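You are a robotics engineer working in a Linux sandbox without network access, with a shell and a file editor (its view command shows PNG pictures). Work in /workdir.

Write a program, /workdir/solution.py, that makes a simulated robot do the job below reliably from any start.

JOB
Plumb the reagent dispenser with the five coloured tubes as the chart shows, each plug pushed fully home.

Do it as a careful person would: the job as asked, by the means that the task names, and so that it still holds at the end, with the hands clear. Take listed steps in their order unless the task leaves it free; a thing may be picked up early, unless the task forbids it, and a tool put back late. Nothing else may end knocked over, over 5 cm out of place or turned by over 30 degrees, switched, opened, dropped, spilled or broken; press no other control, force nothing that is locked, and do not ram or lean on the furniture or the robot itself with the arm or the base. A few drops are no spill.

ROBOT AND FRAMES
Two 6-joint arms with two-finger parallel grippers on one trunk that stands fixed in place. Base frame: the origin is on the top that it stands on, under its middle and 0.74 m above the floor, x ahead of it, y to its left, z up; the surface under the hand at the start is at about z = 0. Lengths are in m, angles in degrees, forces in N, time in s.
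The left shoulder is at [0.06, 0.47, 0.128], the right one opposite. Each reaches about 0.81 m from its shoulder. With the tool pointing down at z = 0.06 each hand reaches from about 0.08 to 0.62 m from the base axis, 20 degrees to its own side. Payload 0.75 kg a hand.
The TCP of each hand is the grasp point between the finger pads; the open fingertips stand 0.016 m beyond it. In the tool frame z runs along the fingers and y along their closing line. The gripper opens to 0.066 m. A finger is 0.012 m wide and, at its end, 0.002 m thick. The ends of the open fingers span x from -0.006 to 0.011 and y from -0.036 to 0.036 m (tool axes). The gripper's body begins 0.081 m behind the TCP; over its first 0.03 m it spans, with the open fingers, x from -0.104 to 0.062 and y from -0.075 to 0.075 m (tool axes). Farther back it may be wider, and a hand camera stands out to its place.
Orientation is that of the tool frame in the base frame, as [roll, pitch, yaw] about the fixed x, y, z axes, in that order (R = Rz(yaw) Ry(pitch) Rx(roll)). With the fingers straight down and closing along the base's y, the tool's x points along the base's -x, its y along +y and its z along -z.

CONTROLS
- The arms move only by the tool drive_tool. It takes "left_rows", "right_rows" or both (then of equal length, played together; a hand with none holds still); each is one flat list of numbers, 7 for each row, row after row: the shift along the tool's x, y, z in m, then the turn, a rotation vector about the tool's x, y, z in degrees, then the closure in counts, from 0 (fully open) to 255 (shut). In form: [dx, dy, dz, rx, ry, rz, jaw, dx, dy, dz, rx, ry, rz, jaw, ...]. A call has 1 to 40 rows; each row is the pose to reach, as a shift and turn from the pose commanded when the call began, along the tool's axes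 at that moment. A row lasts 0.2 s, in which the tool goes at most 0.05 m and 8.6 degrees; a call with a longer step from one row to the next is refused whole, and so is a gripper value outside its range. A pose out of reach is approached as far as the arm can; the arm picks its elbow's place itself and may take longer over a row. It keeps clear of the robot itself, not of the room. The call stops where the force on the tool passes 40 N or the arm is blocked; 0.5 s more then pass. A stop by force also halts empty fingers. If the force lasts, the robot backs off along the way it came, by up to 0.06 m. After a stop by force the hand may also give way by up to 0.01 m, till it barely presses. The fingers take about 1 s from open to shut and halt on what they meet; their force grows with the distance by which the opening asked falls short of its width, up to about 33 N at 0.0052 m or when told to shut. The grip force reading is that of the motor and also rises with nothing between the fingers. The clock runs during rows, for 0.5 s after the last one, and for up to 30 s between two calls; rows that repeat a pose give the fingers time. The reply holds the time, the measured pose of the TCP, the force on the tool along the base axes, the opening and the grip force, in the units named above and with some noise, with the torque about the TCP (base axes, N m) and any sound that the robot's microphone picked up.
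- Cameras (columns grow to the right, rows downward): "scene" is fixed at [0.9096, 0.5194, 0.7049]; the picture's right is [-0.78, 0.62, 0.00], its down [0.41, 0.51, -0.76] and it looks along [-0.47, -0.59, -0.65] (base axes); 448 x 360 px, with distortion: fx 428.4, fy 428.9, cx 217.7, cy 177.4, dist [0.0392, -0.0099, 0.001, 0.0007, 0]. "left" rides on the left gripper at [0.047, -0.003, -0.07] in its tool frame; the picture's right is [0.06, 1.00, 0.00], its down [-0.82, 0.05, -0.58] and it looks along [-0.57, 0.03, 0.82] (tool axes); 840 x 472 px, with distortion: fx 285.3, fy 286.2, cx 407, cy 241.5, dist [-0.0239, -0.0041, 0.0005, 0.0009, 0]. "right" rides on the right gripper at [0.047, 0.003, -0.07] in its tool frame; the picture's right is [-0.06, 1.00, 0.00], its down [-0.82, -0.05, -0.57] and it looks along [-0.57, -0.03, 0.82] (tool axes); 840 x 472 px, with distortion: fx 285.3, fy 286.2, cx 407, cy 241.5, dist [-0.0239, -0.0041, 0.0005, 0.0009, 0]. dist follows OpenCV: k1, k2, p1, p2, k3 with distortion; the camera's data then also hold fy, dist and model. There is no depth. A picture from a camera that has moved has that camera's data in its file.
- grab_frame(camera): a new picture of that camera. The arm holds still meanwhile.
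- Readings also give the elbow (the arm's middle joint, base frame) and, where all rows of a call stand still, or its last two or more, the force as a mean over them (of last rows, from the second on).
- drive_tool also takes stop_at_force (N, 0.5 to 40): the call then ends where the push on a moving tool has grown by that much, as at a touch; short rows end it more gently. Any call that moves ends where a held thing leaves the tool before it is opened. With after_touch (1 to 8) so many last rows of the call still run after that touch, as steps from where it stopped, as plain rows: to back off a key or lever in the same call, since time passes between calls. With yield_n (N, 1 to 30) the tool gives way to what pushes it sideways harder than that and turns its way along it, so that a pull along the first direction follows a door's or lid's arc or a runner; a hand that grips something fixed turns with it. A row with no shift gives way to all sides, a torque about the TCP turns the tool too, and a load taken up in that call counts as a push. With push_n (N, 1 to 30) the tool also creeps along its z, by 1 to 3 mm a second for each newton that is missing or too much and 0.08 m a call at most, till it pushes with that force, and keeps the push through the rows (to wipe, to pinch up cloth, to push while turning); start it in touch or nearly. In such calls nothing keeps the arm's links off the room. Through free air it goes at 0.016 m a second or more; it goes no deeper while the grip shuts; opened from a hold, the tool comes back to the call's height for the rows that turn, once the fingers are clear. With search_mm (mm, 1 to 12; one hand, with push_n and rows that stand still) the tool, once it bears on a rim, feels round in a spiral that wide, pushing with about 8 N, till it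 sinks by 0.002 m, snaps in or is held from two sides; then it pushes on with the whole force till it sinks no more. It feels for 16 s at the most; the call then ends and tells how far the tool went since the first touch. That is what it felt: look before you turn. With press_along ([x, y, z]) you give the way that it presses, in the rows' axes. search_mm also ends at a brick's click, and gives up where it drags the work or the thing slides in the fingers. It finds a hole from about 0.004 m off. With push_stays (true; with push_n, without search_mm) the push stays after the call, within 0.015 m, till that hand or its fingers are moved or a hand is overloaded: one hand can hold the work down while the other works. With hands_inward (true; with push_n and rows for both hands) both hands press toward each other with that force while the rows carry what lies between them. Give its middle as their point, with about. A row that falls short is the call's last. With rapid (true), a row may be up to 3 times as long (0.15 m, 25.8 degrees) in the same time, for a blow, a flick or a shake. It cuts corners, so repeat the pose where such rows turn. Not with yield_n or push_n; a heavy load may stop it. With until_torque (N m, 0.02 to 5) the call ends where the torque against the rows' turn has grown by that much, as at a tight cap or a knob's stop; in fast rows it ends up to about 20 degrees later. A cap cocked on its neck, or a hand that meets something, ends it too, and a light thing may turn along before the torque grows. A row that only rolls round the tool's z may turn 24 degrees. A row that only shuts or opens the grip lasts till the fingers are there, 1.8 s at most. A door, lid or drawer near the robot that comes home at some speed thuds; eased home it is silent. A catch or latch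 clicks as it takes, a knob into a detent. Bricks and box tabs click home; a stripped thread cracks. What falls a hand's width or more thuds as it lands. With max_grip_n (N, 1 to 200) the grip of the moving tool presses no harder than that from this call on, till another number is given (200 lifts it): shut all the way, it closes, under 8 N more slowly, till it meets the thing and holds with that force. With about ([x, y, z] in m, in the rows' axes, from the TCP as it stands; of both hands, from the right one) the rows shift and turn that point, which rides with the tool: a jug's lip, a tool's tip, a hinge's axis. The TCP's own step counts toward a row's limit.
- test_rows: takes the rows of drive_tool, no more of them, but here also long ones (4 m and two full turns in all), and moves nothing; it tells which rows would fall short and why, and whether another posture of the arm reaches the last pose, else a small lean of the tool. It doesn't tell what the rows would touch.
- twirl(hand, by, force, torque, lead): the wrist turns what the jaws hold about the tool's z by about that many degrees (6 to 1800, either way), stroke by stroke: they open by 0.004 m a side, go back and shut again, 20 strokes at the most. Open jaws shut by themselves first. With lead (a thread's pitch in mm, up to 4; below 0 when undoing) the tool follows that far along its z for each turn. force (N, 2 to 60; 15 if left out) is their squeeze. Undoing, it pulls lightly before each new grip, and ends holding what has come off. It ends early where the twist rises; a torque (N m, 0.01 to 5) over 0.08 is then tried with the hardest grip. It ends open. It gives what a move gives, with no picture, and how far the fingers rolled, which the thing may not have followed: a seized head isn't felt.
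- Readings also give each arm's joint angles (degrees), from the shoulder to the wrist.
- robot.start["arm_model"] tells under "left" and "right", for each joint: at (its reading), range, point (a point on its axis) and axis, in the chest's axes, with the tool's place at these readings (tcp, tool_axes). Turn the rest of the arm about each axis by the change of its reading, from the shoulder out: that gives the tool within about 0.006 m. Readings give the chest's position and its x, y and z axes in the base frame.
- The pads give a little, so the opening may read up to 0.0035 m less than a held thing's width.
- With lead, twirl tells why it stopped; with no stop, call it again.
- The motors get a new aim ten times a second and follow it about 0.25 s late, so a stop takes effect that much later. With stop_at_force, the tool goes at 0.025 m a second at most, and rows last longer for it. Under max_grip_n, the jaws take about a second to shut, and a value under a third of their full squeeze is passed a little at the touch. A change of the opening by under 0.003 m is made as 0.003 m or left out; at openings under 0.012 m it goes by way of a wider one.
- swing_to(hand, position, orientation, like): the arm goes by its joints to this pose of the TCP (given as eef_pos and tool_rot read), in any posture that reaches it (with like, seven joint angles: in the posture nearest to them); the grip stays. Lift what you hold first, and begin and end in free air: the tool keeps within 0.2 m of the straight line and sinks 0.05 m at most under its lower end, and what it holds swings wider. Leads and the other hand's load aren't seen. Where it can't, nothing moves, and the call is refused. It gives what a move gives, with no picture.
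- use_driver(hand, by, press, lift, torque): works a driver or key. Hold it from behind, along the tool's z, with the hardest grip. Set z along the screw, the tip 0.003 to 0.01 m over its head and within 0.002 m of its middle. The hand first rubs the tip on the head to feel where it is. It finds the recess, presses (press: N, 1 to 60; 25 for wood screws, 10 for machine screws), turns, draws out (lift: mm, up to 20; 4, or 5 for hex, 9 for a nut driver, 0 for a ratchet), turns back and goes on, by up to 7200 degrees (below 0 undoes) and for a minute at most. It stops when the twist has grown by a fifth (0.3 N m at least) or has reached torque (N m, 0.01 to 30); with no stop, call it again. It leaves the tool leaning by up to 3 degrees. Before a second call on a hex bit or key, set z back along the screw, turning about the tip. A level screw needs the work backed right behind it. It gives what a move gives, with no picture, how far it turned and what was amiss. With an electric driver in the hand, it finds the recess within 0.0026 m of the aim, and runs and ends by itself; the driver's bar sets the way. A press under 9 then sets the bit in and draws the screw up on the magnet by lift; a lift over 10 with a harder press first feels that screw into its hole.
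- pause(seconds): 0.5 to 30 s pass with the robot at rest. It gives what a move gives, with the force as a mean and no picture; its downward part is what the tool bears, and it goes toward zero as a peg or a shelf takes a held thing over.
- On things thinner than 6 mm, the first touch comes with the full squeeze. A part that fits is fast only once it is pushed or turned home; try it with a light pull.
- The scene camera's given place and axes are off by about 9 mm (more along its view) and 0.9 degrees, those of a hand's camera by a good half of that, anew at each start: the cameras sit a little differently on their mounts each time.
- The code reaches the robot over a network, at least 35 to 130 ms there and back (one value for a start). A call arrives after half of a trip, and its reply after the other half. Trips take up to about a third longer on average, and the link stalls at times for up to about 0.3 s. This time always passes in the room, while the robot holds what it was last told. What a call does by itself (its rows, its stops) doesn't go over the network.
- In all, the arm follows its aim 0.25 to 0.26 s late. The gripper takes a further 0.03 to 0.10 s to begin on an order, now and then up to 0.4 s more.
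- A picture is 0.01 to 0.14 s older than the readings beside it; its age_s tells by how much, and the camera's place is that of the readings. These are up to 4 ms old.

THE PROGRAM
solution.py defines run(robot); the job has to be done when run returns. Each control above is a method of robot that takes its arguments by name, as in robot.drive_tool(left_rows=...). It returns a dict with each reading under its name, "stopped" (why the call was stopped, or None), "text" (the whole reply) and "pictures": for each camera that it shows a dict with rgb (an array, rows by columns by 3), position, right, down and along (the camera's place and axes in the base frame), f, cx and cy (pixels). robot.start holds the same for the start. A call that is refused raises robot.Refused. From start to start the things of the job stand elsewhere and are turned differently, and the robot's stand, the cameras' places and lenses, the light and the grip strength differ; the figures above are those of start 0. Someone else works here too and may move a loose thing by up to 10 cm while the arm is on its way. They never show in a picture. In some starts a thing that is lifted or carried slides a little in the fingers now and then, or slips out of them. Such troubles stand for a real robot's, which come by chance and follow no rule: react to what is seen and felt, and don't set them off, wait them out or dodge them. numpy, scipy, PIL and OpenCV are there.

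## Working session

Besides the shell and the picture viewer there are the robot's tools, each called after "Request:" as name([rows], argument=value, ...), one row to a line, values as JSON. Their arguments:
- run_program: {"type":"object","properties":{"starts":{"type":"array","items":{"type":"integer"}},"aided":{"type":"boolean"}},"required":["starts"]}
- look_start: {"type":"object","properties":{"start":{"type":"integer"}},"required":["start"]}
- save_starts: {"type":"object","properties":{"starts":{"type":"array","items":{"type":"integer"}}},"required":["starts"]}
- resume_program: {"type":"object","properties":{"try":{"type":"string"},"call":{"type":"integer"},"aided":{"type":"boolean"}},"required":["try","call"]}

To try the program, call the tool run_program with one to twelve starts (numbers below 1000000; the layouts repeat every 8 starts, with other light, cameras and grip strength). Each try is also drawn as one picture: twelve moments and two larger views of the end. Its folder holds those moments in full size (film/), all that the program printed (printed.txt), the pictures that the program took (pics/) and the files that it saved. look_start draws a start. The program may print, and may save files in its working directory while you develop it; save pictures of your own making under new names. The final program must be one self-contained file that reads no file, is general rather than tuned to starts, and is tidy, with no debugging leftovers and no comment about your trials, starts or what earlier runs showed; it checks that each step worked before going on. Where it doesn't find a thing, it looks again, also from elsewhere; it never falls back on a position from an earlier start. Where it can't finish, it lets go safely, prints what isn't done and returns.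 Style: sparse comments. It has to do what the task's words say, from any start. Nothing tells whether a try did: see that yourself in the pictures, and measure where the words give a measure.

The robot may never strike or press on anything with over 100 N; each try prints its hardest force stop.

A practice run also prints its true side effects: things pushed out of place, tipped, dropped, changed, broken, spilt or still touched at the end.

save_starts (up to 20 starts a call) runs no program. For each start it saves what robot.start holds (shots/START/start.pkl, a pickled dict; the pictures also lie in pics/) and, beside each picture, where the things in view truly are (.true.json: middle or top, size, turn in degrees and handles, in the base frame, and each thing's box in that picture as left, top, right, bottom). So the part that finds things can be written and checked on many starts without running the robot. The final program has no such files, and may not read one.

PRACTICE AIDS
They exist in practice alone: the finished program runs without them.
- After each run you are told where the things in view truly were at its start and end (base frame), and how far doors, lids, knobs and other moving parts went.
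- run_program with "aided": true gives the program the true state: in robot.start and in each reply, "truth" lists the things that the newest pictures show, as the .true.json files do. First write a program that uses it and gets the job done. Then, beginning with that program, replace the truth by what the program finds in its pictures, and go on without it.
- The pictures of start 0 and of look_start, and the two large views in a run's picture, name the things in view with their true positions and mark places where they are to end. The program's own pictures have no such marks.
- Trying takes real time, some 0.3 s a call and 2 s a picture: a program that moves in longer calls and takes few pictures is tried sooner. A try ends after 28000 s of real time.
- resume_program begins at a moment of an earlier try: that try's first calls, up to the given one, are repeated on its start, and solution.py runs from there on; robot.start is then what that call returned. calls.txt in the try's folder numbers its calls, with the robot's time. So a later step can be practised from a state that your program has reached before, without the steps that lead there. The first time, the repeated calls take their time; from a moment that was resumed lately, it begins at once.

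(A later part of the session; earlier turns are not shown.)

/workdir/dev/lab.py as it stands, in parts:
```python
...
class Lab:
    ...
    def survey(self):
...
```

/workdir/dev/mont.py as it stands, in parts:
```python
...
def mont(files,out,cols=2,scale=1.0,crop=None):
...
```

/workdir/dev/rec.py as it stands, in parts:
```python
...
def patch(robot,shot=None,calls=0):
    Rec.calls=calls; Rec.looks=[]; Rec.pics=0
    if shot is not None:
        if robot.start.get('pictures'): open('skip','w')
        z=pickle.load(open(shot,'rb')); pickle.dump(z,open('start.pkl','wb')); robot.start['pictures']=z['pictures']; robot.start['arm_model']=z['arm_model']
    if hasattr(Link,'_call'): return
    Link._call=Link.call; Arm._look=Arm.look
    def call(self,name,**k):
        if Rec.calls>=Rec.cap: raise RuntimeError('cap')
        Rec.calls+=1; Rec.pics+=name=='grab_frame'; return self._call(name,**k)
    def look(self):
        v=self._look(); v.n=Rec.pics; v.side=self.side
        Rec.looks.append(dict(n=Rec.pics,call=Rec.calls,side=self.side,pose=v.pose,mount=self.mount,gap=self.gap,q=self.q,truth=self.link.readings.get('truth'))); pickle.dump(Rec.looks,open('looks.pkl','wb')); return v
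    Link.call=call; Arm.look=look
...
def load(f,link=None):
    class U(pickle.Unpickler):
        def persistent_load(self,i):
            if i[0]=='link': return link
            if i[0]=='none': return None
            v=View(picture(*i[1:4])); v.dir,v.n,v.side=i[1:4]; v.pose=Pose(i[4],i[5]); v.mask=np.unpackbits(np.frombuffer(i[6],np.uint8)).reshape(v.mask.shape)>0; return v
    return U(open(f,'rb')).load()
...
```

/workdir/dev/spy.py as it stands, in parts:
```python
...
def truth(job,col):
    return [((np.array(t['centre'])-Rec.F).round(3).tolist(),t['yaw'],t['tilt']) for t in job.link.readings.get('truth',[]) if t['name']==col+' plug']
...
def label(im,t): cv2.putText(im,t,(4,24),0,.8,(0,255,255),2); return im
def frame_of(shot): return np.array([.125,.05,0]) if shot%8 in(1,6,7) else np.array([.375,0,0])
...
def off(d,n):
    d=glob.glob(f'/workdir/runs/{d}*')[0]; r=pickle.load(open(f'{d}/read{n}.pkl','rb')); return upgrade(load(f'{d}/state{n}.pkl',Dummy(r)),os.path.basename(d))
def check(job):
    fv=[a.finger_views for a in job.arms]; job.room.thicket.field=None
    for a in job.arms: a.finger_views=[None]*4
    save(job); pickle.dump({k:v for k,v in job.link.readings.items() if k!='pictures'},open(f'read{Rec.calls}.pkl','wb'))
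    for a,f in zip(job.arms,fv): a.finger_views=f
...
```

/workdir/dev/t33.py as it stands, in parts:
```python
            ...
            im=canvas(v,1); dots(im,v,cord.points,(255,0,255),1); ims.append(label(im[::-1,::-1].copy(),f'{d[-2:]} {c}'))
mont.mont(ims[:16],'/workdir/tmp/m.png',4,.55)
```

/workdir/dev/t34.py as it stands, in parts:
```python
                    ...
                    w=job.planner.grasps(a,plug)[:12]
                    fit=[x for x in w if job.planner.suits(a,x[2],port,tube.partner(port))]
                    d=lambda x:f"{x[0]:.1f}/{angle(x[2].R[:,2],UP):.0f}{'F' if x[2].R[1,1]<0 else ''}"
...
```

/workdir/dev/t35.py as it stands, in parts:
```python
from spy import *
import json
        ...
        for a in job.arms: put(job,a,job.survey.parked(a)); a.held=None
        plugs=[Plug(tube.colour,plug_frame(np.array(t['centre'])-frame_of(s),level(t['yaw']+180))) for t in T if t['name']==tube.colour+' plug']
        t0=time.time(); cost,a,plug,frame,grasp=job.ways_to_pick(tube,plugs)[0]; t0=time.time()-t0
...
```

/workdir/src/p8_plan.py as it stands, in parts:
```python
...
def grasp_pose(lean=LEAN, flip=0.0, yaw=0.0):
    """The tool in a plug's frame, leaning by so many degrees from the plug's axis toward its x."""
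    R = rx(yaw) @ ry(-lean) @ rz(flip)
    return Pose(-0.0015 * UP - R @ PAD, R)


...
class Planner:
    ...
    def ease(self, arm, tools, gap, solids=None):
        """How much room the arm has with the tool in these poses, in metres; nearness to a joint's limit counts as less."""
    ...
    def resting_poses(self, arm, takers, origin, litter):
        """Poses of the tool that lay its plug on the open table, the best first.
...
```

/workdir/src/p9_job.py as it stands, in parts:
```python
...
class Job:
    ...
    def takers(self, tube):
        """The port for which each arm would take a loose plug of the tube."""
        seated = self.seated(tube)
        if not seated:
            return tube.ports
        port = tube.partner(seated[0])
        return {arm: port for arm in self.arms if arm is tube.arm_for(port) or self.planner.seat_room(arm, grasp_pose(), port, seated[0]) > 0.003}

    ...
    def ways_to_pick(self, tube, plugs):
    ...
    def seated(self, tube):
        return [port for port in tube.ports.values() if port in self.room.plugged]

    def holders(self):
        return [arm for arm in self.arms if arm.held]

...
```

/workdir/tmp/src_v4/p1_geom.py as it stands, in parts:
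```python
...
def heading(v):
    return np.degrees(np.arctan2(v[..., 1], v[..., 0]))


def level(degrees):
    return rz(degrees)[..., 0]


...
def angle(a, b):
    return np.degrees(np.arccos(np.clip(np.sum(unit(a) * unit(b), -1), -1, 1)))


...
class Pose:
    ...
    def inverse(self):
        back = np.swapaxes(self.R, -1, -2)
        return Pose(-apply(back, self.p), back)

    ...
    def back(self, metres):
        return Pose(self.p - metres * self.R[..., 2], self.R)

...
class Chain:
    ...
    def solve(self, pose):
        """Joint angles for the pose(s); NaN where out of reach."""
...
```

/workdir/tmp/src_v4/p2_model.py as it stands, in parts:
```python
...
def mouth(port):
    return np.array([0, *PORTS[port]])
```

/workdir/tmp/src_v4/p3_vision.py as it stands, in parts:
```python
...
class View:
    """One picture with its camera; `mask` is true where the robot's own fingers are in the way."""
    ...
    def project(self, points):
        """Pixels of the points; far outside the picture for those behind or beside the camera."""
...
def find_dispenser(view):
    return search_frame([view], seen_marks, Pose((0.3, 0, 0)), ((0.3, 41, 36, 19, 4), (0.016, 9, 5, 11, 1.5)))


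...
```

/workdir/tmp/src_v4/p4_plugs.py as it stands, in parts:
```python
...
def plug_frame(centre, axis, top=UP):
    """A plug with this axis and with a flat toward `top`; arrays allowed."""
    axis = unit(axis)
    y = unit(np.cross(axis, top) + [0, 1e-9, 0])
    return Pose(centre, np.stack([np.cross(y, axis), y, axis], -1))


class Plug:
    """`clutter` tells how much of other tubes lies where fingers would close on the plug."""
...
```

```bash
cd /workdir/dev; cat lg.py; python lg.py 032_start16 0 700 | cut -c1-420
```

```text
import sys,re,glob
d=glob.glob(f'/workdir/runs/{sys.argv[1]}*')[0]; a,b=int(sys.argv[2]),int(sys.argv[3]); on=False
for l in open(d+'/log.txt'):
    m=re.match(r'## call (\d+)',l)
    if m: on=a<=int(m[1])<=b
    if on and l.strip():
        l=re.sub(r'\s+',' ',l).replace('[ ','[').replace(' ]',']').replace("'",'').replace('advance, ','')
        print(l[:250])
## call 40 t=79 cpu=56 blue seated [] held [] unsure [] 
 follow 21 [0.1 0.1 0.2 -0.6 -0.4 -1.2] tilt 90 
 follow 22 [-0.5 0.3 0.2 0. 0.5 -0.3] tilt 90 
 held l 23 gap 0.0147 pad [-1.3 0.3 -2.2] lean 52.4 chg 1.3 0.5 0.9 
## call 56 t=134 cpu=58 blue seated [] held [l] unsure [] 
 hanging want [0.11 -0.12 0.07] at [0.085 -0.122 0.08] held l [0.112 -0.143 0.364] [0.09 -0.37 0.92] tilt 11 cost 0.7 lean 53 clear 16 
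 follow 26 [1.9 -3.7 2. 2.9 0.7 0.4] tilt 10 
 follow 27 [-0.4 -0.6 -0. -0.5 0.8 1.6] tilt 11 
 held l 28 gap 0.0147 pad [-0.4 0.1 -2.5] lean 49.9 chg 1.0 2.5 0.73 
 held r 29 gap 0.013 pad [-1.4 -0.4 -0.2] lean 51.4 chg 2.0 1.7 0.74 
## call 72 t=158 cpu=61 blue seated [] held [l, r] unsure [] 
 held l 30 gap 0.0147 pad [-1.6 0.3 -1.9] lean 48.9 chg 1.3 1.3 0.6 
 port valve 1 hd 96 fix [-0.3 -0.8 0.6 -0.1 0.1 -0.2] 43 0.74 tip [-0.1 -0.5 5.9] tilt 1.5 
 [1N 10.1] [4N 7.7] [7N 5.4] held l 31 gap 0.0147 pad [-1.4 0.3 -1.9] lean 48.1 chg 0.2 0.9 0.65 
 [8N 4.7] [11N 4.5] [14N 3.9] [17N 3.1] [20N -2.7 snap] [0N -2.9] home valve 1 32 0.9 true [-0.6] d13 e17 
## call 90 t=186 cpu=63 blue seated [valve 1] held [r] unsure [] 
 held r 33 gap 0.0128 pad [-1.4 -0.2 -0.2] lean 50.1 chg 0.1 1.7 0.68 
 port bottle C hd -81 fix [-0.3 0.9 -0.9 -0.2 0.2 0.4] 40 0.57 tip [1. 0.4 4.4] tilt 1.5 
 [1N 11.4] [4N 9.1] held r 34 gap 0.0128 pad [-2. -0.2 -0.1] lean 51.0 chg 0.7 1.0 0.56 
 [8N 6.4] [11N 2.0 snap] [0N 2.1] home bottle C 35 1.1 true [-0.6] d13 e17 
 traced [36, 37, 38, 39, 40] {blue: 616} cpu 5 
## call 121 t=243 cpu=72 orange seated [] held [] unsure [] 
 follow 43 [0.1 -0.6 0.1 0.6 1.1 0.1] tilt 90 
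 follow 44 [-0.1 -1. -0. 0.4 0.8 -0.7] tilt 90 
 held r 45 gap 0.0143 pad [-1.3 -0.4 -1.9] lean 50.4 chg 1.3 2.5 0.63 
## call 136 t=263 cpu=74 orange seated [] held [r] unsure [] 
 hanging want [0.11 0.09 0.07] at [0.136 0.088 0.072] held r [0.115 0.114 0.355] [0.13 0.4 0.91] tilt 9 cost 6.2 lean 53 clear 16 
 hanging want [0.11 0.09 0.07] at [0.114 0.087 0.068] held r [0.088 0.118 0.352] [0.12 0.4 0.91] tilt 14 cost 5.7 lean 53 clear 16 
 follow 50 [-2. 1.6 1.7 -2.8 -0.7 2.5] tilt 13 
 follow 51 [-0.1 1.3 1.2 -3.5 0.1 -0.4] tilt 11 
 held l 52 gap 0.013 pad [-3.4 0.4 0.7] lean 49.7 chg 3.4 3.4 0.63 
 held r 53 gap 0.0141 pad [-0.7 -0.5 -2.1] lean 51.5 chg 0.6 1.2 0.63 
## call 158 t=300 cpu=80 orange seated [] held [l, r] unsure [] 
 held l 54 gap 0.013 pad [-4.5 0.4 0.8] lean 49.5 chg 1.1 0.3 0.59 
 port nozzle hd 80 fix [0.9 -0.9 -1. -0.4 0.1 -0.3] 28 0.72 tip [-0.2 1. 3.6] tilt 0.5 
 [1N 11.4] [4N 8.4] held l 55 gap 0.013 pad [-2. -0.2 0.8] lean 43.4 chg 2.5 6.1 0.6 
 [8N 7.1] [11N 7.1] [14N 6.9] [17N 6.7] [20N 6.2] [23N 5.8] [26N 2.0] [0N 2.1] home nozzle 56 7.6 true [6.4] d12 e24 
 TROUBLE 178 the plug in nozzle is not home [([0.0, 0.221, 0.123], -70.0, 3), ([-0.002, 0.145, 0.113], -16.0, 1)] [insert, push_home] 
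## call 178 t=332 cpu=81 orange seated [nozzle] held [r] unsure [nozzle] 
 home nozzle 57 3.5 true [6.4] d14 e13 
 [8N 3.8] [11N -0.5 snap] [0N -0.3] home nozzle 58 1.0 true [-0.6] d13 e15 
## call 191 t=347 cpu=82 orange seated [nozzle] held [r] unsure [] 
 held r 59 gap 0.0128 pad [-0.2 -0.3 -1.6] lean 51.9 chg 0.8 0.5 0.75 
 port pump OUT hd -105 fix [-0.9 1.3 1. 0. 0.1 0.2] 34 0.63 tip [1.5 1.2 5.9] tilt 0.6 
 [1N 9.1] [4N 5.5] held r 60 gap 0.0128 pad [-0.1 -0.3 -1.6] lean 50.0 chg 0.2 1.9 0.71 
 [8N 3.8] [11N -0.1 snap] [0N -0.1] home pump OUT 61 1.1 true [-0.6] d13 e19 
 traced [62, 63, 64, 65, 66] {blue: 662, orange: 540} cpu 6 
## call 223 t=418 cpu=93 red seated [] held [] unsure [] 
 follow 69 [-0.5 -2.1 0. 0.6 -1. 0.8] tilt 90 
 follow 70 [0.2 -0.7 -0. -0. 0. 0.2] tilt 90 
 held r 71 gap 0.013 pad [-2.3 -0.2 -1.2] lean 51.3 chg 1.6 1.7 0.67 
## call 239 t=440 cpu=94 red seated [] held [r] unsure [] 
 hanging want [0.11 0. 0.1] at [0.108 0.008 0.08] held r [0.093 0.032 0.521] [-0.27 0.52 0.81] tilt 8 cost 0.8 lean 53 clear 16 
 follow 74 [-0.9 3.4 8.6 -3.6 6.7 -60.8] tilt 4 
 follow 75 [-0.6 1.3 0.4 -0.7 -0.3 -1.5] tilt 4 
 held l 76 gap 0.0128 pad [1.2 0.2 -2.] lean 51.2 chg 0.5 1.8 0.72 
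 held r 77 gap 0.013 pad [-1.5 -0.3 -1.6] lean 50.8 chg 0.9 0.5 0.69 
## call 256 t=463 cpu=98 red seated [] held [l, r] unsure [] 
 held l 78 gap 0.0128 pad [1.7 0.2 -2.2] lean 54.8 chg 0.4 3.6 0.66 
 port valve 2 hd 95 fix [-0.3 -0.7 0.5 -0.1 0. -0.2] 45 0.76 tip [0. -0.8 6.] tilt 3.4 
 [1N 9.6] [4N 9.7] [1N 9.4] [4N 7.6] [7N 7.1] held l 79 gap 0.0128 pad [1.4 0.2 -2.] lean 54.1 chg 0.3 0.7 0.6 
 [8N 4.2] [11N -0.2 snap] [0N -0.1] home valve 2 80 0.4 true [-0.6] d13 e12 
## call 277 t=496 cpu=104 red seated [valve 2] held [r] unsure [] 
 held r 81 gap 0.0128 pad [-1.6 -0.2 -1.] lean 52.1 chg 0.6 1.4 0.68 
 port bottle A hd -90 fix [-0.5 0.8 -1.2 -0.2 0.1 0.3] 42 0.59 tip [0.6 -0.3 4.4] tilt 1.4 
 [1N 11.0] [4N 10.0] [7N 8.3] held r 82 gap 0.0128 pad [-1.1 0.1 -1.] lean 48.6 chg 0.7 4.0 0.57 
 [8N 6.8] [11N 3.6] [14N 2.2 snap] [0N 2.4] home bottle A 83 1.4 true [-0.6] d12 e19 
 traced [84, 85, 86, 87, 88, 89] {blue: 638, orange: 1025, red: 1009} cpu 4 
## call 313 t=561 cpu=111 yellow seated [] held [] unsure [] 
 follow 92 [-0.6 -1.2 1.2 -0.2 -1.9 -1.6] tilt 90 
 follow 93 [-0.2 -0.2 0.1 0.2 -1. -0.1] tilt 90 
 <drag r c324 388 deepest 15> <drag r c326 464 deepest 16> held r 94 gap 0.0147 pad [0.3 -0.1 -0.5] lean 105.9 chg 0.9 1.4 0.76 
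## call 328 t=586 cpu=112 yellow seated [] held [r] unsure [] 
## call 333 t=597 cpu=114 yellow seated [] held [] unsure [] 
 follow 97 [-0.1 -1. 0.4 -0.9 -0.3 0.9] tilt 90 
 follow 98 [-0.2 -0.2 0.1 0.1 -0.3 -0.1] tilt 90 
 held r 99 gap 0.0147 pad [-0.4 -0.3 -1.1] lean 67.8 chg 0.4 2.0 0.88 
## call 349 t=616 cpu=117 yellow seated [] held [r] unsure [] 
 hanging want [0.11 0. 0.1] at [0.149 0.03 0.059] held r [0.124 -0.021 0.498] [0.28 -0.41 0.87] tilt 118 cost 11.3 lean 90 clear 16 
 hanging want [0.11 0. 0.1] at [0.066 -0.007 0.127] held r [0.085 -0.052 0.541] [0.27 -0.41 0.87] tilt 4 cost 1.6 lean 47 clear 16 
 follow 104 [-0.4 -0.2 -0.4 -0.4 -0.5 -1.5] tilt 4 
 follow 105 [-0.2 0.1 -0.3 -0.5 -1.2 0.2] tilt 5 
 held l 106 gap 0.0128 pad [0.2 0.3 -1.1] lean 47.9 chg 1.0 0.9 0.79 
 held r 107 gap 0.0147 pad [0.3 -0.2 -1.1] lean 71.4 chg 0.6 3.6 0.74 
## call 372 t=654 cpu=123 yellow seated [] held [l, r] unsure [] 
 held l 108 gap 0.0128 pad [0.7 0.2 -1.1] lean 49.1 chg 0.5 1.2 0.68 
 port valve 3 hd 140 fix [0.3 -0.4 1.3 -0.1 0.5 0.1] 46 0.74 tip [0.1 0.3 4.4] tilt 1.8 
 [1N 10.1] [4N 6.4] held l 109 gap 0.0128 pad [0.9 0.1 -1.2] lean 49.3 chg 0.2 0.4 0.74 
 [8N 0.1 snap] [0N 0.1] home valve 3 110 0.7 true [-0.6] d13 e16 
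## call 387 t=682 cpu=129 yellow seated [valve 3] held [r] unsure [] 
 held r 111 gap 0.0147 pad [-0.4 -0.2 -1.2] lean 69.5 chg 0.7 1.9 0.82 
 port bottle B hd -169 fix [0.2 0.7 0.2 0.3 0.1 0.5] 36 0.62 tip [0.4 2.1 5.4] tilt 1.9 
 [1N 9.3] [4N 7.9] held r 112 gap 0.0147 pad [-0.4 -0.2 -1.] lean 70.0 chg 0.2 0.5 0.72 
 [8N 5.0] [11N 0.3 snap] [0N 0.4] home bottle B 113 0.8 true [-0.6] d13 e-0 
 traced [114, 115, 116, 117, 118, 119] {blue: 606, orange: 741, red: 814, yellow: 981} cpu 6 
## call 421 t=754 cpu=138 green seated [] held [] unsure [] 
 <drag r c426 184 deepest 12> follow 122 [0.9 -0.3 0.5 -1.6 0.3 -0.2] tilt 90 
 <drag r c429 120 deepest 11> follow 123 [-0. 0. 0. 0. -1.5 -0.5] tilt 90 
 <drag r c431 324 deepest 11> <drag r c434 300 deepest 11> held r 124 gap 0.0147 pad [-2.4 0.2 -3.3] lean 119.6 chg 2.6 4.3 0.52 
## call 436 t=776 cpu=141 green seated [] held [r] unsure [] 
## call 440 t=787 cpu=143 green seated [] held [] unsure [] 
 TROUBLE 449 the plug is no longer where it was [([0.24, -0.128, -0.15], 136.0, 13), ([0.183, -0.21, 0.009], 145.0, 94)] [pick, close_in] 
## call 449 t=804 cpu=145 green seated [] held [] unsure [] 
 follow 130 [-0.5 0.3 0.1 0.5 1.6 -9.1] tilt 90 
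 follow 131 [0.1 -0.2 0. -0.1 -0.1 -1.1] tilt 90 
 held r 132 gap 0.0141 pad [0.1 -0. -1.6] lean 92.0 chg 1.1 2.0 0.83 
## call 465 t=830 cpu=148 green seated [] held [r] unsure [] 
## call 470 t=841 cpu=151 green seated [] held [] unsure [] 
 follow 135 [-0.3 -0.2 -0. 0.7 1. -1.3] tilt 90 
 follow 136 [-0. -0.7 -0.1 0.3 0.1 0.1] tilt 90 
 held r 137 gap 0.0139 pad [0.2 -0.3 1.] lean 70.5 chg 1.2 1.3 0.82 
## call 486 t=863 cpu=153 green seated [] held [r] unsure [] 
 hanging want [0.11 0.03 0.1] at [0.13 0.056 0.103] held r [0.114 0.031 0.38] [0.08 0.02 1.] tilt 13 cost 7.5 lean 47 clear 9 
 hanging want [0.14 0.06 0.1] at [0.141 0.054 0.098] held r [0.126 0.033 0.377] [0.08 0.02 1.] tilt 19 cost 4.4 lean 47 clear 10 
 follow 142 [3.6 2.9 -8.7 6. -8.6 24.9] tilt 15 
 follow 143 [0.9 -5.4 8.9 -8.1 -20.7 -32.3] tilt 12 
 held l 144 gap 0.0145 pad [-1.7 0.1 -1.6] lean 45.2 chg 1.9 1.6 0.92 
 held r 145 gap 0.013 pad [1.8 0. 1.1] lean 72.6 chg 1.6 2.1 0.79 
## call 509 t=907 cpu=160 green seated [] held [l, r] unsure [] 
 held l 146 gap 0.0145 pad [-2.4 0.2 -1.4] lean 43.3 chg 0.7 1.9 0.79 
 port valve OUT hd 149 fix [0.9 0.5 0.7 -0.1 0.3 -0.3] 39 0.7 tip [1. 0.3 5.1] tilt 1.8 
 [1N 10.0] [4N 8.8] [7N 5.3] held l 147 gap 0.0143 pad [-2.2 0.2 -1.2] lean 39.4 chg 0.4 4.0 0.81 
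 [8N 4.6] [11N -0.6 snap] [0N -0.5] home valve OUT 148 0.8 true [-0.6] d13 e28 
## call 526 t=939 cpu=167 green seated [valve OUT] held [r] unsure [] 
 <drag r c527 395 deepest 10> <drag r c528 327 deepest 11> <drag r c530 631 deepest 14> 
## call 531 t=961 cpu=173 green seated [valve OUT] held [] unsure [] 
 <drag r c531 475 deepest 14> 
 TROUBLE 541 the plug is no longer where it was [([0.0, 0.036, 0.07], -45.0, 0), ([0.083, 0.05, 0.014], -42.0, 95)] [pick, close_in] 
## call 541 t=990 cpu=180 green seated [valve OUT] held [] unsure [] 
 TROUBLE 552 the plug is no longer where it was [([0.0, 0.036, 0.07], -45.0, 1), ([0.081, 0.05, 0.009], -45.0, 86)] [pick, close_in] 
## call 552 t=1024 cpu=187 green seated [valve OUT] held [] unsure [] STUCK 
 TROUBLE 555 the arm was stopped: stopped in row 16 (left hand): the arm was blocked; the commanded pose is now the measured one [([0.0, 0.036, 0.07], -45.0, 1), ([0.081, 0.049, 0.009], -45.0, 86)] [unplug, retake, go, follow, drive] 
## call 555 t=1040 cpu=190 green seated [valve OUT] held [] unsure [] 
 TROUBLE 583 no loose plug within reach [([0.0, 0.036, 0.07], -45.0, 1), ([0.081, 0.049, 0.009], -45.0, 86)] [pick] 
## call 583 t=1086 cpu=194 green seated [valve OUT] held [] unsure [] 
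 follow 168 [-0.1 0.3 -1.1 1.7 1.7 -2.2] tilt 90 
 <drag r c595 607 deepest 20> follow 169 [0.4 -0.5 0.1 0.1 -0.1 0.1] tilt 90 
 <drag r c597 1409 deepest 29> <drag r c598 713 deepest 29> <drag r c600 1436 deepest 29> held r 170 gap 0.0128 pad [6.1 -0.1 3.7] lean 69.9 chg 3.9 0.7 0.77 
## call 602 t=1122 cpu=199 green seated [valve OUT] held [r] unsure [] 
## call 607 t=1133 cpu=202 green seated [valve OUT] held [] unsure [] 
 follow 174 [0.8 1.1 -2.8 -0. -1.7 -2.7] tilt 90 
 <drag r c619 237 deepest 15> follow 175 [1.2 0.8 -0. 0.5 0.4 1.] tilt 90 
 <drag r c621 839 deepest 28> <drag r c624 877 deepest 28> held r 176 gap 0.0143 pad [-1.5 -0.2 0.3] lean 79.6 chg 2.1 0.4 0.87 
## call 626 t=1170 cpu=206 green seated [valve OUT] held [r] unsure [] 
## call 630 t=1180 cpu=208 green seated [valve OUT] held [] unsure [] 
 follow 179 [-0.5 -1.4 -0.9 0.4 -1.1 -0.3] tilt 90 
 <drag r c639 353 deepest 10> follow 180 [1. 0.1 0.1 -0.4 -0.2 -0.4] tilt 90 
 <drag r c641 646 deepest 24> <drag r c644 780 deepest 26> held r 181 gap 0.0128 pad [-2.7 -0.1 -4.] lean 80.5 chg 2.3 0.5 0.71 
## call 646 t=1209 cpu=213 green seated [valve OUT] held [r] unsure [] 
## call 651 t=1220 cpu=215 green seated [valve OUT] held [] unsure [] 
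 follow 184 [0.3 -1.6 -0.1 1.6 1. 1.3] tilt 90 
 <drag r c660 364 deepest 12> follow 185 [0.8 -0.2 0. -0.2 -0.1 -0.2] tilt 90 
 <drag r c662 657 deepest 26> <drag r c663 146 deepest 27> <drag r c665 782 deepest 26> held r 186 gap 0.013 pad [-1.6 -0. -2.1] lean 79.5 chg 0.7 0.6 0.76 
## call 667 t=1247 cpu=220 green seated [valve OUT] held [r] unsure [] 
 <drag r c671 126 deepest 6> 
## call 672 t=1257 cpu=222 green seated [valve OUT] held [] unsure [] 
 follow 189 [0.9 -0.5 -0.9 3. -1.1 0.7] tilt 90 
 <drag r c681 161 deepest 13> follow 190 [0. 0. 0. -0. -0. -0.2] tilt 90 
 <drag r c683 696 deepest 27> <drag r c684 117 deepest 27> <drag r c686 686 deepest 25> held r 191 gap 0.0128 pad [2.7 -0.2 -2.5] lean 79.1 chg 3.5 0.5 0.82 
## call 688 t=1282 cpu=226 green seated [valve OUT] held [r] unsure [] 
 <drag r c688 224 deepest 10> <drag r c689 277 deepest 10> <drag r c692 358 deepest 11> 
## call 693 t=1294 cpu=228 green seated [valve OUT] held [] unsure [] 
 <drag r c693 250 deepest 12>
```

View /workdir/runs/032_start16/film.png

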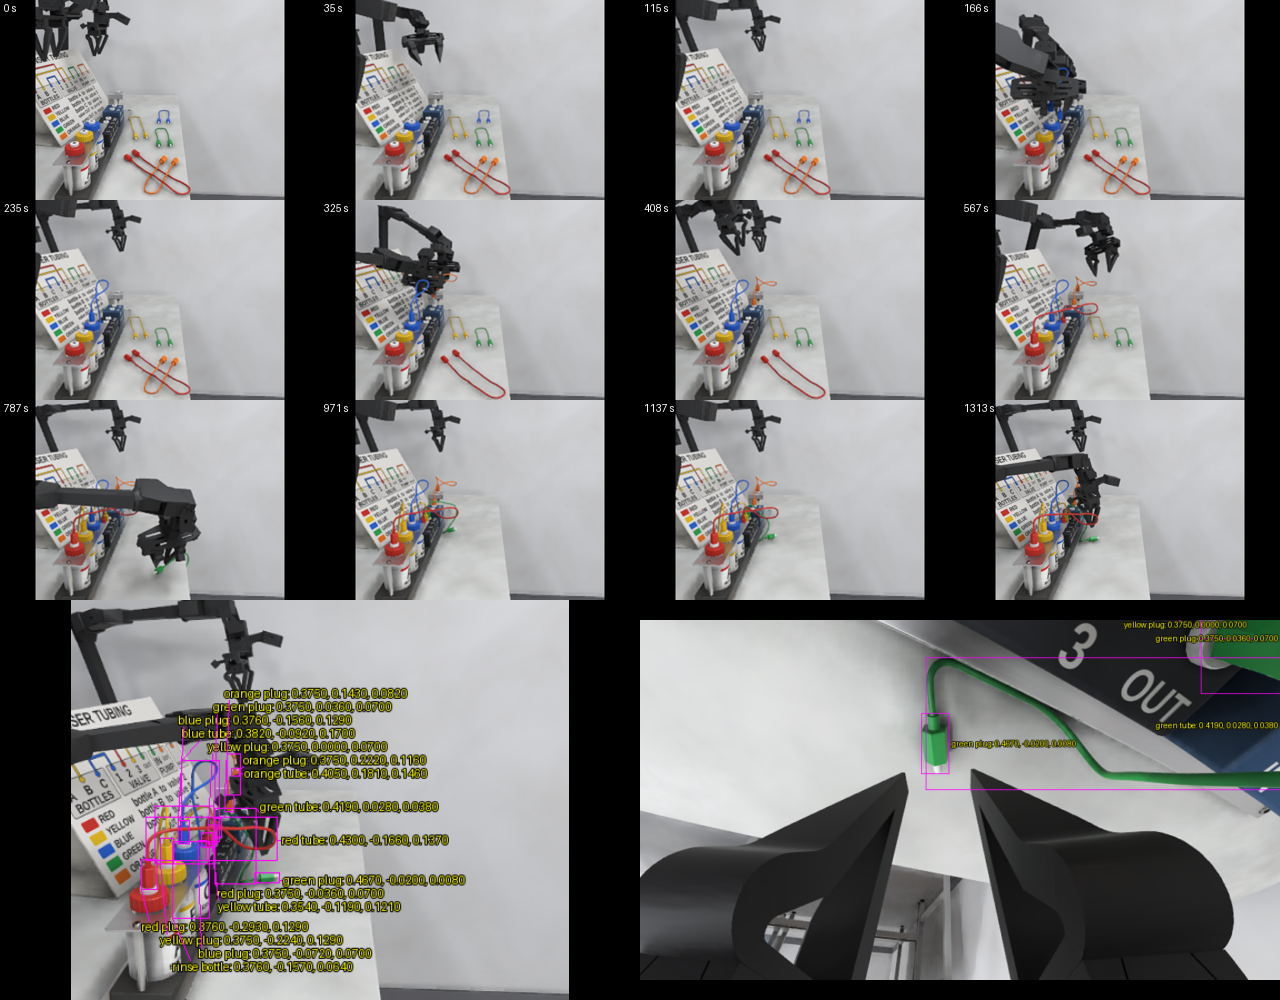

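```bash
cd /workdir/runs/032_start16; ls -l --time-style=full-iso state*.pkl | sort -k7 | awk '{print $7,$9}' | cut -c1-8,19- | tr '\n' ' '; echo; nproc; cd /workdir/dev; sed -i "s/level(t\['yaw'\]+180)/level(t['yaw'])/" t34.py t35.py; sed -i "s/job.planner.suits(a,x\[2\],port,tube.partner(port))/job.planner.seat_room(a,x[2],port,tube.partner(port))>0/" t34.py; python t34.py
```

```text
12:31:22 state40.pkl 12:32:02 state56.pkl 12:32:47 state72.pkl 12:33:39 state90.pkl 12:35:02 state121.pkl 12:35:31 state136.pkl 12:36:48 state158.pkl 12:37:52 state178.pkl 12:38:15 state191.pkl 12:39:50 state223.pkl 12:40:19 state239.pkl 12:41:15 state256.pkl 12:42:33 state277.pkl 12:44:13 state313.pkl 12:44:50 state328.pkl 12:45:21 state333.pkl 12:45:48 state349.pkl 12:47:05 state372.pkl 12:48:02 state387.pkl 12:49:33 state421.pkl 12:50:05 state436.pkl 12:50:23 state440.pkl 12:50:44 state449.pkl 12:51:15 state465.pkl 12:51:43 state470.pkl 12:52:07 state486.pkl 12:53:30 state509.pkl 12:54:51 state526.pkl 12:55:52 state531.pkl 12:56:45 state541.pkl 12:57:47 state552.pkl 12:58:09 state555.pkl 12:58:59 state583.pkl 12:59:49 state602.pkl 13:00:11 state607.pkl 13:01:02 state626.pkl 13:01:24 state630.pkl 13:02:21 state646.pkl 13:02:52 state651.pkl 13:03:43 state667.pkl 13:04:11 state672.pkl 13:04:57 state688.pkl 13:05:34 state693.pkl 
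2
layout 0
  blue    l:0.3/53(0.3/53)       r:-(-)                 l:0.3/53(0.3/53)       r:-(-)                
  red     l:-(-)                 r:3.8/90(-)            l:-(-)                 r:0.3/53(0.3/53)      
  yellow  l:3.2/48(3.2/48)       r:9.3/117(-)           l:5.1/51(5.1/51)       r:5.8/105(-)          
  orange  l:-(-)                 r:6.4/105(-)           l:-(-)                 r:5.3/105(-)          
  green   l:-(-)                 r:11.2/117(-)          l:-(-)                 r:8.8/117(-)          
layout 1
  orange  l:2.2/48(2.2/48)       r:0.3/53(0.3/53)       l:3.0/51(3.0/51)       r:0.3/53(0.3/53)      
  green   l:3.1/70(3.1/70)       r:3.1/70(3.1/70)       l:0.3/53(0.3/53)       r:1.8/70(1.8/70)      
  yellow  l:2.4/70(2.4/70)       r:2.4/70(2.4/70)       l:0.3/53(0.3/53)       r:3.8/90(-)           
  blue    l:0.3/53(0.3/53)       r:-(-)                 l:0.3/53(0.3/53)       r:-(-)                
  red     l:5.6/70F(-)           r:5.1/90(-)            l:6.0/90(-)            r:5.3/105(-)          
layout 2
  blue    l:0.3/53(0.3/53)       r:-(-)                 l:0.3/53(0.3/53)       r:-(-)                
  red     l:-(-)                 r:3.0/80(5.8/70)       l:-(-)                 r:9.3/117(-)          
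  yellow  l:1.9/53(1.9/53)       r:9.8/117(-)           l:2.3/48(2.3/48)       r:6.8/120(-)          
  orange  l:-(-)                 r:1.3/54(1.3/54)       l:-(-)                 r:0.9/60(0.9/60)      
  green   l:-(-)                 r:5.9/105(-)           l:-(-)                 r:5.3/105(-)          
layout 3
  blue    l:0.3/53(0.3/53)       r:-(-)                 l:0.3/53(0.3/53)       r:-(-)                
  red     l:-(-)                 r:5.4/105(-)           l:-(-)                 r:6.5/105(-)          
  yellow  l:3.2/63(3.2/63)       r:-(-)                 l:5.7/72(5.7/72)       r:-(-)                
  orange  l:-(-)                 r:0.9/60(0.9/60)       l:-(-)                 r:0.3/53(0.3/53)      
  green   l:-(-)                 r:7.9/119(-)           l:-(-)                 r:7.0/120(-)          
layout 4
  blue    l:0.3/53(0.3/53)       r:-(-)                 l:0.3/53(0.3/53)       r:-(-)                
  red     l:-(-)                 r:3.0/80(-)            l:-(-)                 r:9.4/117(-)          
  yellow  l:-(-)                 r:5.3/105(-)           l:-(-)                 r:5.6/105(-)          
  orange  l:-(-)                 r:3.8/90(4.0/72)       l:-(-)                 r:2.7/57(2.7/57)      
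  green   l:-(-)                 r:13.6/117F(-)         l:-(-)                 r:6.8/120(-)          
layout 5
  blue    l:0.3/53(0.3/53)       r:-(-)                 l:0.3/53(0.3/53)       r:-(-)                
  red     l:-(-)                 r:5.9/105(-)           l:-(-)                 r:10.9/117(-)         
  yellow  l:-(-)                 r:5.3/105(-)           l:-(-)                 r:4.8/80(-)           
  orange  l:-(-)                 r:7.1/120(-)           l:-(-)                 r:5.3/105(-)          
  green   l:-(-)                 r:5.4/105(-)           l:-(-)                 r:2.9/63(2.9/63)      
layout 6
  orange  l:6.8/120(-)           r:0.3/53(0.3/53)       l:5.6/105(-)           r:0.3/53(0.3/53)      
  green   l:0.3/53(0.3/53)       r:3.8/90(-)            l:0.3/53(0.3/53)       r:2.8/80(4.1/72)      
  yellow  l:1.9/61(1.9/61)       r:2.8/80(3.4/70)       l:0.3/53(0.3/53)       r:2.8/80(-)           
  blue    l:0.3/53(0.3/53)       r:6.8/120(-)           l:0.1/53(0.1/53)       r:3.6/65(3.6/65)      
  red     l:0.3/53(0.3/53)       r:0.9/60(0.9/60)       l:1.9/54(1.9/54)       r:1.9/54(1.9/54)      
layout 7
  orange  l:0.3/53(0.3/53)       r:0.3/53(0.3/53)       l:0.6/53(0.6/53)       r:0.6/53(0.6/53)      
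  green   l:0.3/53(0.3/53)       r:2.8/80(-)            l:0.3/53(0.3/53)       r:2.8/80(3.8/72)      
  yellow  l:0.3/53(0.3/53)       r:2.8/80(-)            l:0.4/53(0.4/53)       r:2.8/80(-)           
  blue    l:0.3/53(0.3/53)       r:-(-)                 l:0.3/53(0.3/53)       r:-(-)                
  red     l:0.3/53(0.3/53)       r:1.8/70(1.8/70)       l:1.0/53(1.0/53)       r:2.2/70(2.2/70)      
```

```bash
cd /workdir/runs; for d in 031_start8 031_start12 031_start13 029_start1 029_start3; do echo $d; ls -l --time-style=full-iso $d/state*.pkl $d/start.pkl | sort -k7 | awk '{print $7,$9}' | sed -n '1p;2p;$p' | cut -c1-8,19-; grep '^## call' $d/log.txt | tail -1; done
```

```text
031_start8
10:25:20 031_start8/start.pkl
10:27:02 031_start8/state39.pkl
11:31:53 031_start8/state2308.pkl
## call 2308 t=4018 cpu=310 orange seated [] held [] unsure [] STUCK
031_start12
10:25:18 031_start12/start.pkl
10:26:45 031_start12/state33.pkl
12:00:29 031_start12/state2224.pkl
## call 2224 t=3742 cpu=478 green seated ['pump IN', 'valve OUT'] held [] unsure ['valve OUT'] STUCK
031_start13
10:25:20 031_start13/start.pkl
10:26:47 031_start13/state33.pkl
11:28:12 031_start13/state1545.pkl
## call 1545 t=2778 cpu=392 yellow seated ['valve 3'] held ['r'] unsure [] 
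029_start1
09:23:53 029_start1/start.pkl
09:25:07 029_start1/state31.pkl
09:33:04 029_start1/state338.pkl
## call 338 t=525 cpu=80 yellow seated ['valve 3', 'bottle B'] held [] unsure ['bottle B'] 
029_start3
09:23:54 029_start3/start.pkl
09:24:51 029_start3/state29.pkl
09:54:07 029_start3/state975.pkl
## call 975 t=1639 cpu=257 yellow seated ['valve 3'] held ['r'] unsure [] 
```

```bash
cd /workdir/dev; cat > t36.py <<'E'
from spy import *
import sys
for n,col in ((328,'yellow'),(436,'green'),(465,'green'),(526,'green'),(602,'green')):
    job=off('032_start16',n); tube=[t for t in job.tubes if t.colour==col][0]; a=job.holders()[0]; seated=job.seated(tube)
    tools=job.planner.resting_poses(a,job.takers(tube),mouth(seated[0]) if seated else tube.place,job.survey.litter)
    print(n,col,a.side,'origin',tube.place,len(tools),[x.side for x in job.takers(tube)])
    reins=job.reins(tube,a)
    for tool in [t for t in tools if not reins or reins({a:a.chain.solve(t)})>.01][:4]:
        P=tool@a.held.frame; a.held,h=None,a.held
        w=job.ways_to_pick(tube,[Plug(tube.colour,plug_frame(P.p*[1,1,0]+.007*UP,P.R[:,2]*[1,1,0]))]); a.held=h
        print('     ->',P.p,round(heading(P.R[:,2])),round(angle(P.R[:,2],UP)-90),[(x[1].side[0],round(x[0],1),round(angle(x[4].R[:,2],UP))) for x in w[:3]])
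    print('  then',truth(off('032_start16',{328:333,436:440,465:470,526:531,602:607}[n]),col))
job=off('032_start16',40)
yaws=np.arange(0,360,15)
for a in job.arms:
  print(a.side)
  for x in (.09,.13,.17):
    for y in np.arange(-.36,.37,.06):
        t=plug_frame(np.array([x,y,.007])+0*level(yaws),level(yaws))@grasp_pose()
        e=np.minimum(job.planner.ease(a,t,.03),job.planner.ease(a,t.back(.05),.03))
        if (e>0).any(): print(f'{x:.2f} {y:5.2f} '+''.join('#' if v>.01 else '+' if v>.003 else '.' for v in e))
E
sed -i 's/^from spy import \*$/from spy import *\nRec.F=np.array([.375,0,0])/' t36.py; python t36.py
```

```text
328 yellow right origin [0.0768 0.0787 0.    ] 1108 ['left', 'right']
     -> [ 0.15   -0.27    0.0095] -75 0 [('r', np.float64(4.1), 72), ('r', np.float64(4.2), 70), ('r', np.float64(7.5), 61)]
     -> [ 0.18   -0.21    0.0095] -60 0 [('r', np.float64(6.4), 70), ('r', np.float64(6.7), 70), ('r', np.float64(7.2), 80)]
     -> [ 0.15   -0.3     0.0095] -75 0 [('r', np.float64(3.6), 63), ('r', np.float64(4.0), 70), ('r', np.float64(4.0), 72)]
     -> [ 0.15  -0.27   0.012] -75 15 [('r', np.float64(4.1), 72), ('r', np.float64(4.2), 70), ('r', np.float64(7.5), 61)]
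  then [([0.16, 0.014, 0.011], 24.0, 92), ([0.147, -0.266, 0.007], 156.0, 90)]
436 green right origin [0.1655 0.0244 0.    ] 696 ['left', 'right']
     -> [ 0.18   -0.21    0.0095] -60 0 [('r', np.float64(6.6), 80), ('r', np.float64(7.1), 70), ('r', np.float64(7.1), 80)]
     -> [ 0.18   -0.27    0.0095] -75 0 [('r', np.float64(3.8), 70), ('r', np.float64(4.0), 70), ('r', np.float64(4.9), 60)]
     -> [ 0.18   -0.27    0.0095] -60 0 [('r', np.float64(5.9), 70), ('r', np.float64(6.6), 70), ('r', np.float64(6.8), 72)]
     -> [ 0.18  -0.21   0.012] -60 15 [('r', np.float64(6.6), 80), ('r', np.float64(7.1), 70), ('r', np.float64(7.1), 80)]
  then [([0.232, -0.131, -0.146], 129.0, 16), ([0.182, -0.21, 0.008], 148.0, 93)]
465 green right origin [ 0.22   -0.1384  0.    ] 1325 ['left', 'right']
     -> [ 0.15   -0.3     0.0095] -75 0 [('r', np.float64(4.0), 63), ('r', np.float64(5.4), 61), ('r', np.float64(5.5), 70)]
     -> [ 0.15   -0.3     0.0095] -90 0 [('r', np.float64(2.5), 61), ('r', np.float64(3.2), 60), ('r', np.float64(3.4), 70)]
     -> [ 0.15  -0.3    0.012] -75 15 [('r', np.float64(4.0), 63), ('r', np.float64(5.4), 61), ('r', np.float64(5.5), 70)]
     -> [ 0.15  -0.3    0.012] -90 15 [('r', np.float64(2.5), 61), ('r', np.float64(3.2), 60), ('r', np.float64(3.4), 70)]
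  then [([0.231, -0.244, -0.148], 103.0, 12), ([0.148, -0.301, 0.008], 149.0, 90)]
526 green right origin [0.06  0.036 0.   ] 1331 ['right']
     -> [ 0.12   -0.      0.0095] 75 0 [('r', np.float64(7.5), 70), ('r', np.float64(8.7), 60), ('r', np.float64(9.5), 63)]
     -> [ 0.12  -0.09   0.012] -60 15 [('r', np.float64(10.0), 90), ('r', np.float64(10.5), 90), ('r', np.float64(10.6), 90)]
     -> [ 0.12  -0.09   0.012] -75 15 [('r', np.float64(9.5), 90), ('r', np.float64(11.0), 90), ('r', np.float64(11.1), 90)]
     -> [ 0.12  -0.09   0.012] -45 15 [('r', np.float64(9.5), 90), ('r', np.float64(10.4), 80), ('r', np.float64(10.9), 90)]
  then [([0.0, 0.036, 0.07], -45.0, 0), ([0.114, -0.013, 0.051], -39.0, 109)]
602 green right origin [ 0.0323 -0.0146  0.    ] 1367 ['right']
     -> [ 0.12   -0.      0.0095] 75 0 [('r', np.float64(7.5), 70), ('r', np.float64(8.7), 60), ('r', np.float64(9.5), 63)]
     -> [ 0.12   -0.03    0.0095] 60 0 [('r', np.float64(8.2), 70), ('r', np.float64(9.5), 80), ('r', np.float64(9.9), 70)]
     -> [ 0.15   -0.03    0.0095] 45 0 [('r', np.float64(7.3), 70), ('r', np.float64(9.0), 70), ('r', np.float64(9.8), 70)]
     -> [ 0.12   -0.03    0.0095] 75 0 [('r', np.float64(7.8), 70), ('r', np.float64(9.7), 70), ('r', np.float64(10.0), 70)]
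  then [([-0.001, 0.036, 0.07], -45.0, 2), ([0.089, -0.008, 0.01], -51.0, 85)]
left
0.09  0.06 ................++......
0.09  0.12 ...............###......
0.09  0.18 ..............###+......
0.09  0.24 .............+######....
0.09  0.30 .............#########..
0.09  0.36 ..+...+###+.+#########+.
0.13  0.06 .................+++....
0.13  0.12 ................###+....
0.13  0.18 ...............#####....
0.13  0.24 ...............######...
0.13  0.30 .....+........########..
0.13  0.36 +#...####.....########+.
0.17  0.06 .................+++++..
0.17  0.12 .................####...
0.17  0.18 ................######..
0.17  0.24 ................######++
0.17  0.30 #..+#...........######+.
0.17  0.36 +#..####........#######.
right
0.09 -0.36 ....########...##.......
0.09 -0.30 .......#####....#.......
0.09 -0.24 ........###.............
0.09 -0.18 ........###.............
0.09 -0.12 ........##..............
0.09 -0.06 ........#...............
0.09  0.00 ......+#+...............
0.09  0.06 ......+.................
0.13 -0.36 ...+######+.....###+....
0.13 -0.30 .....#####+......##+....
0.13 -0.24 .....+####........++....
0.13 -0.18 .....+####..............
0.13 -0.12 .....+###...............
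0.13 -0.06 .....+##+...............
0.13  0.00 .....##+................
0.13  0.06 .....#..................
0.17 -0.36 ..#######........+###...
0.17 -0.30 ..+######.........###...
0.17 -0.24 ...+#####..........##...
0.17 -0.18 ....#####...........++..
0.17 -0.12 ....####................
0.17 -0.06 ....###+................
0.17  0.00 ....##+.................
0.17  0.06 ....+...................
```

```bash
cd /workdir/dev; cat > t37.py <<'E'
from spy import *
import json
ims=[]
for s in range(8):
    z=pickle.load(open(f'/workdir/shots/{s}/start.pkl','rb')); v=View(z['pictures']['scene']); F=frame_of(s)
    fr,_=find_dispenser(v); v=v.at(fr.inverse()@v.pose)
    ys=np.arange(-.6,.5,.002); xs=np.arange(-.1,.36,.002)
    P=np.stack([*np.meshgrid(xs,ys,indexing='ij'),np.zeros((len(xs),len(ys)))+.004],-1)
    uv=v.project(P).astype(np.float32); im=cv2.remap(np.ascontiguousarray(z['pictures']['scene']['rgb'][...,::-1]),uv[...,0],uv[...,1],cv2.INTER_LINEAR)
    for y in np.arange(-.6,.5,.1): cv2.putText(im,f'{y:.1f}',(int((y+.6)/.002),225),0,.35,(255,0,255),1)
    for x in (0,.1,.2,.3): cv2.putText(im,f'{x:.1f}',(0,int((x+.1)/.002)),0,.35,(255,0,255),1)
    ims.append(label(im,str(s)))
mont.mont(ims,'/workdir/tmp/m.png',2,1.3)
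print(z['arm_model']['left']['range'])
E
python t37.py
```

```text
[[-175.0, 175.0], [-104.0, 70.0], [0.0, 0.0], [2.0, 178.0], [-175.0, 175.0], [-105.0, 126.0], [-175.0, 175.0]]
```

View /workdir/tmp/m.png

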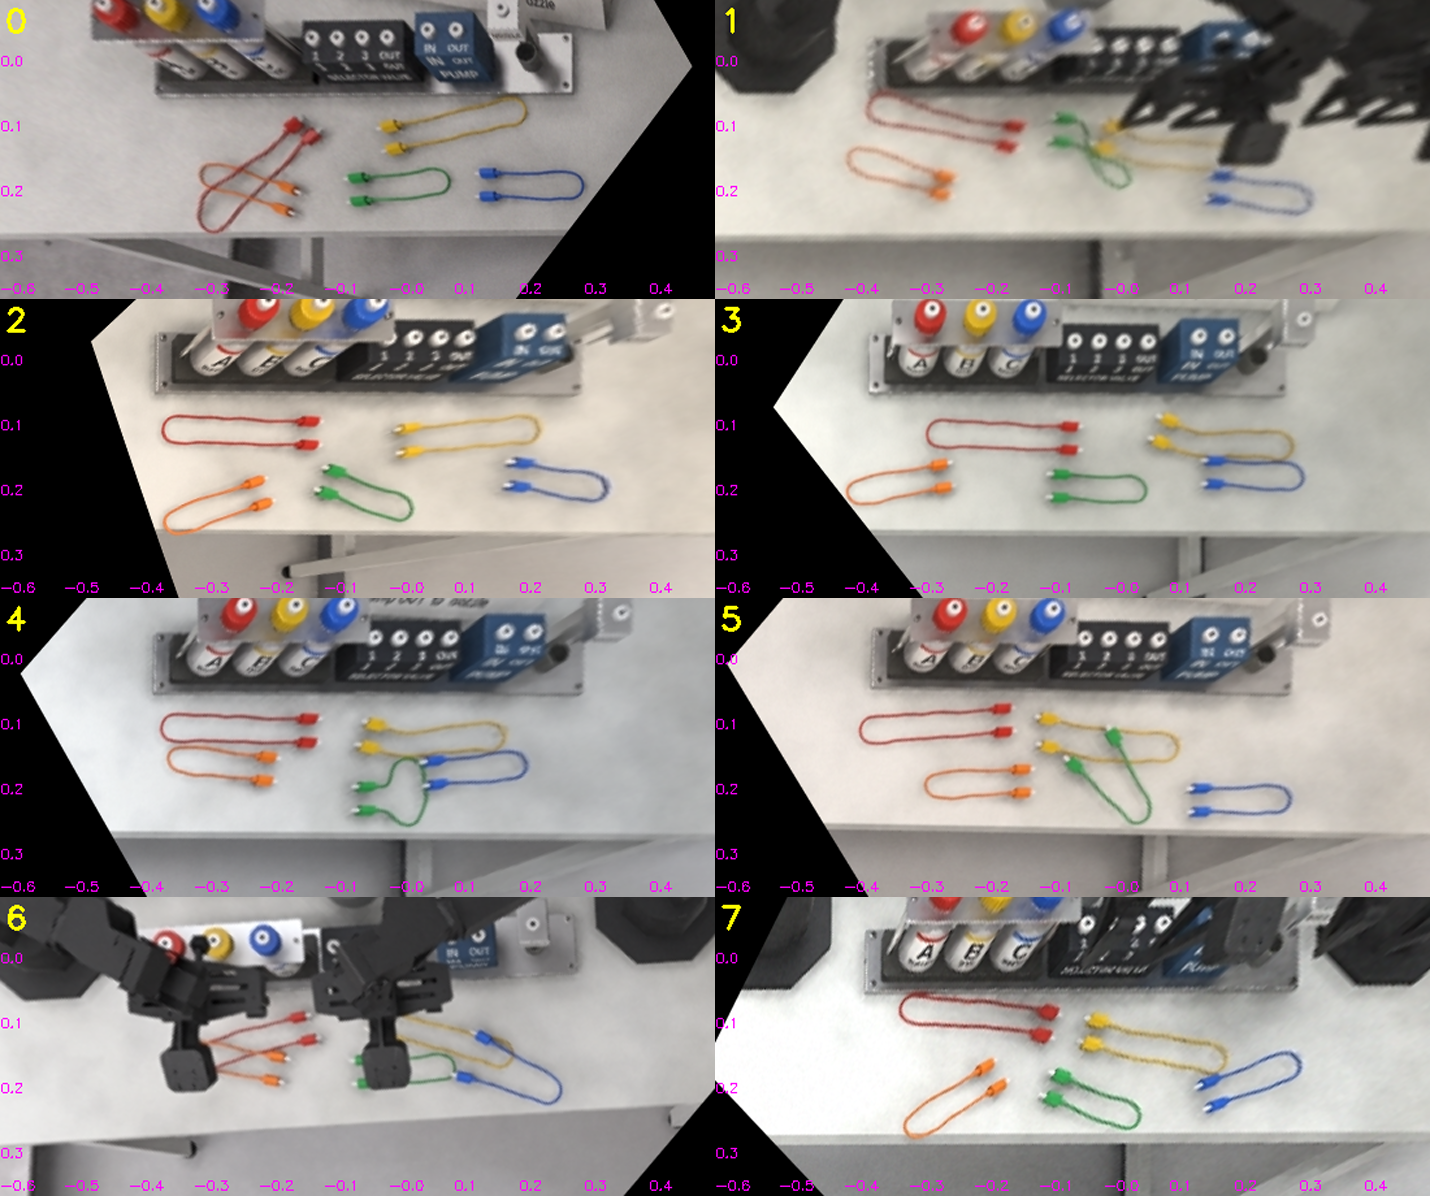

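```bash
cd /workdir/dev; cat pics.py; python pics.py 032_start16 3 .55 125 126 127 149 150 151 152 153 154 155 156 157
```

```text
import sys,glob,os,mont
d=glob.glob(f'/workdir/runs/{sys.argv[1]}*')[0]
fs=sorted((x for x in glob.glob(d+'/pics/*.png') if '/000_' not in x),key=lambda x:int(os.path.basename(x).split('_')[0]))
if os.path.exists(d+'/skip'): fs=fs[1:]
import cv2
ims=[]
for n in sys.argv[4:]:
    im=cv2.imread(fs[int(n)-1]); im=im if 'scene' in fs[int(n)-1] else im[::-1,::-1].copy(); cv2.putText(im,n+' '+fs[int(n)-1].split('_')[-1][:-4],(4,24),0,.8,(0,255,255),2); ims.append(im)
mont.mont(ims,'/workdir/tmp/m.png',int(sys.argv[2]),float(sys.argv[3]))
```

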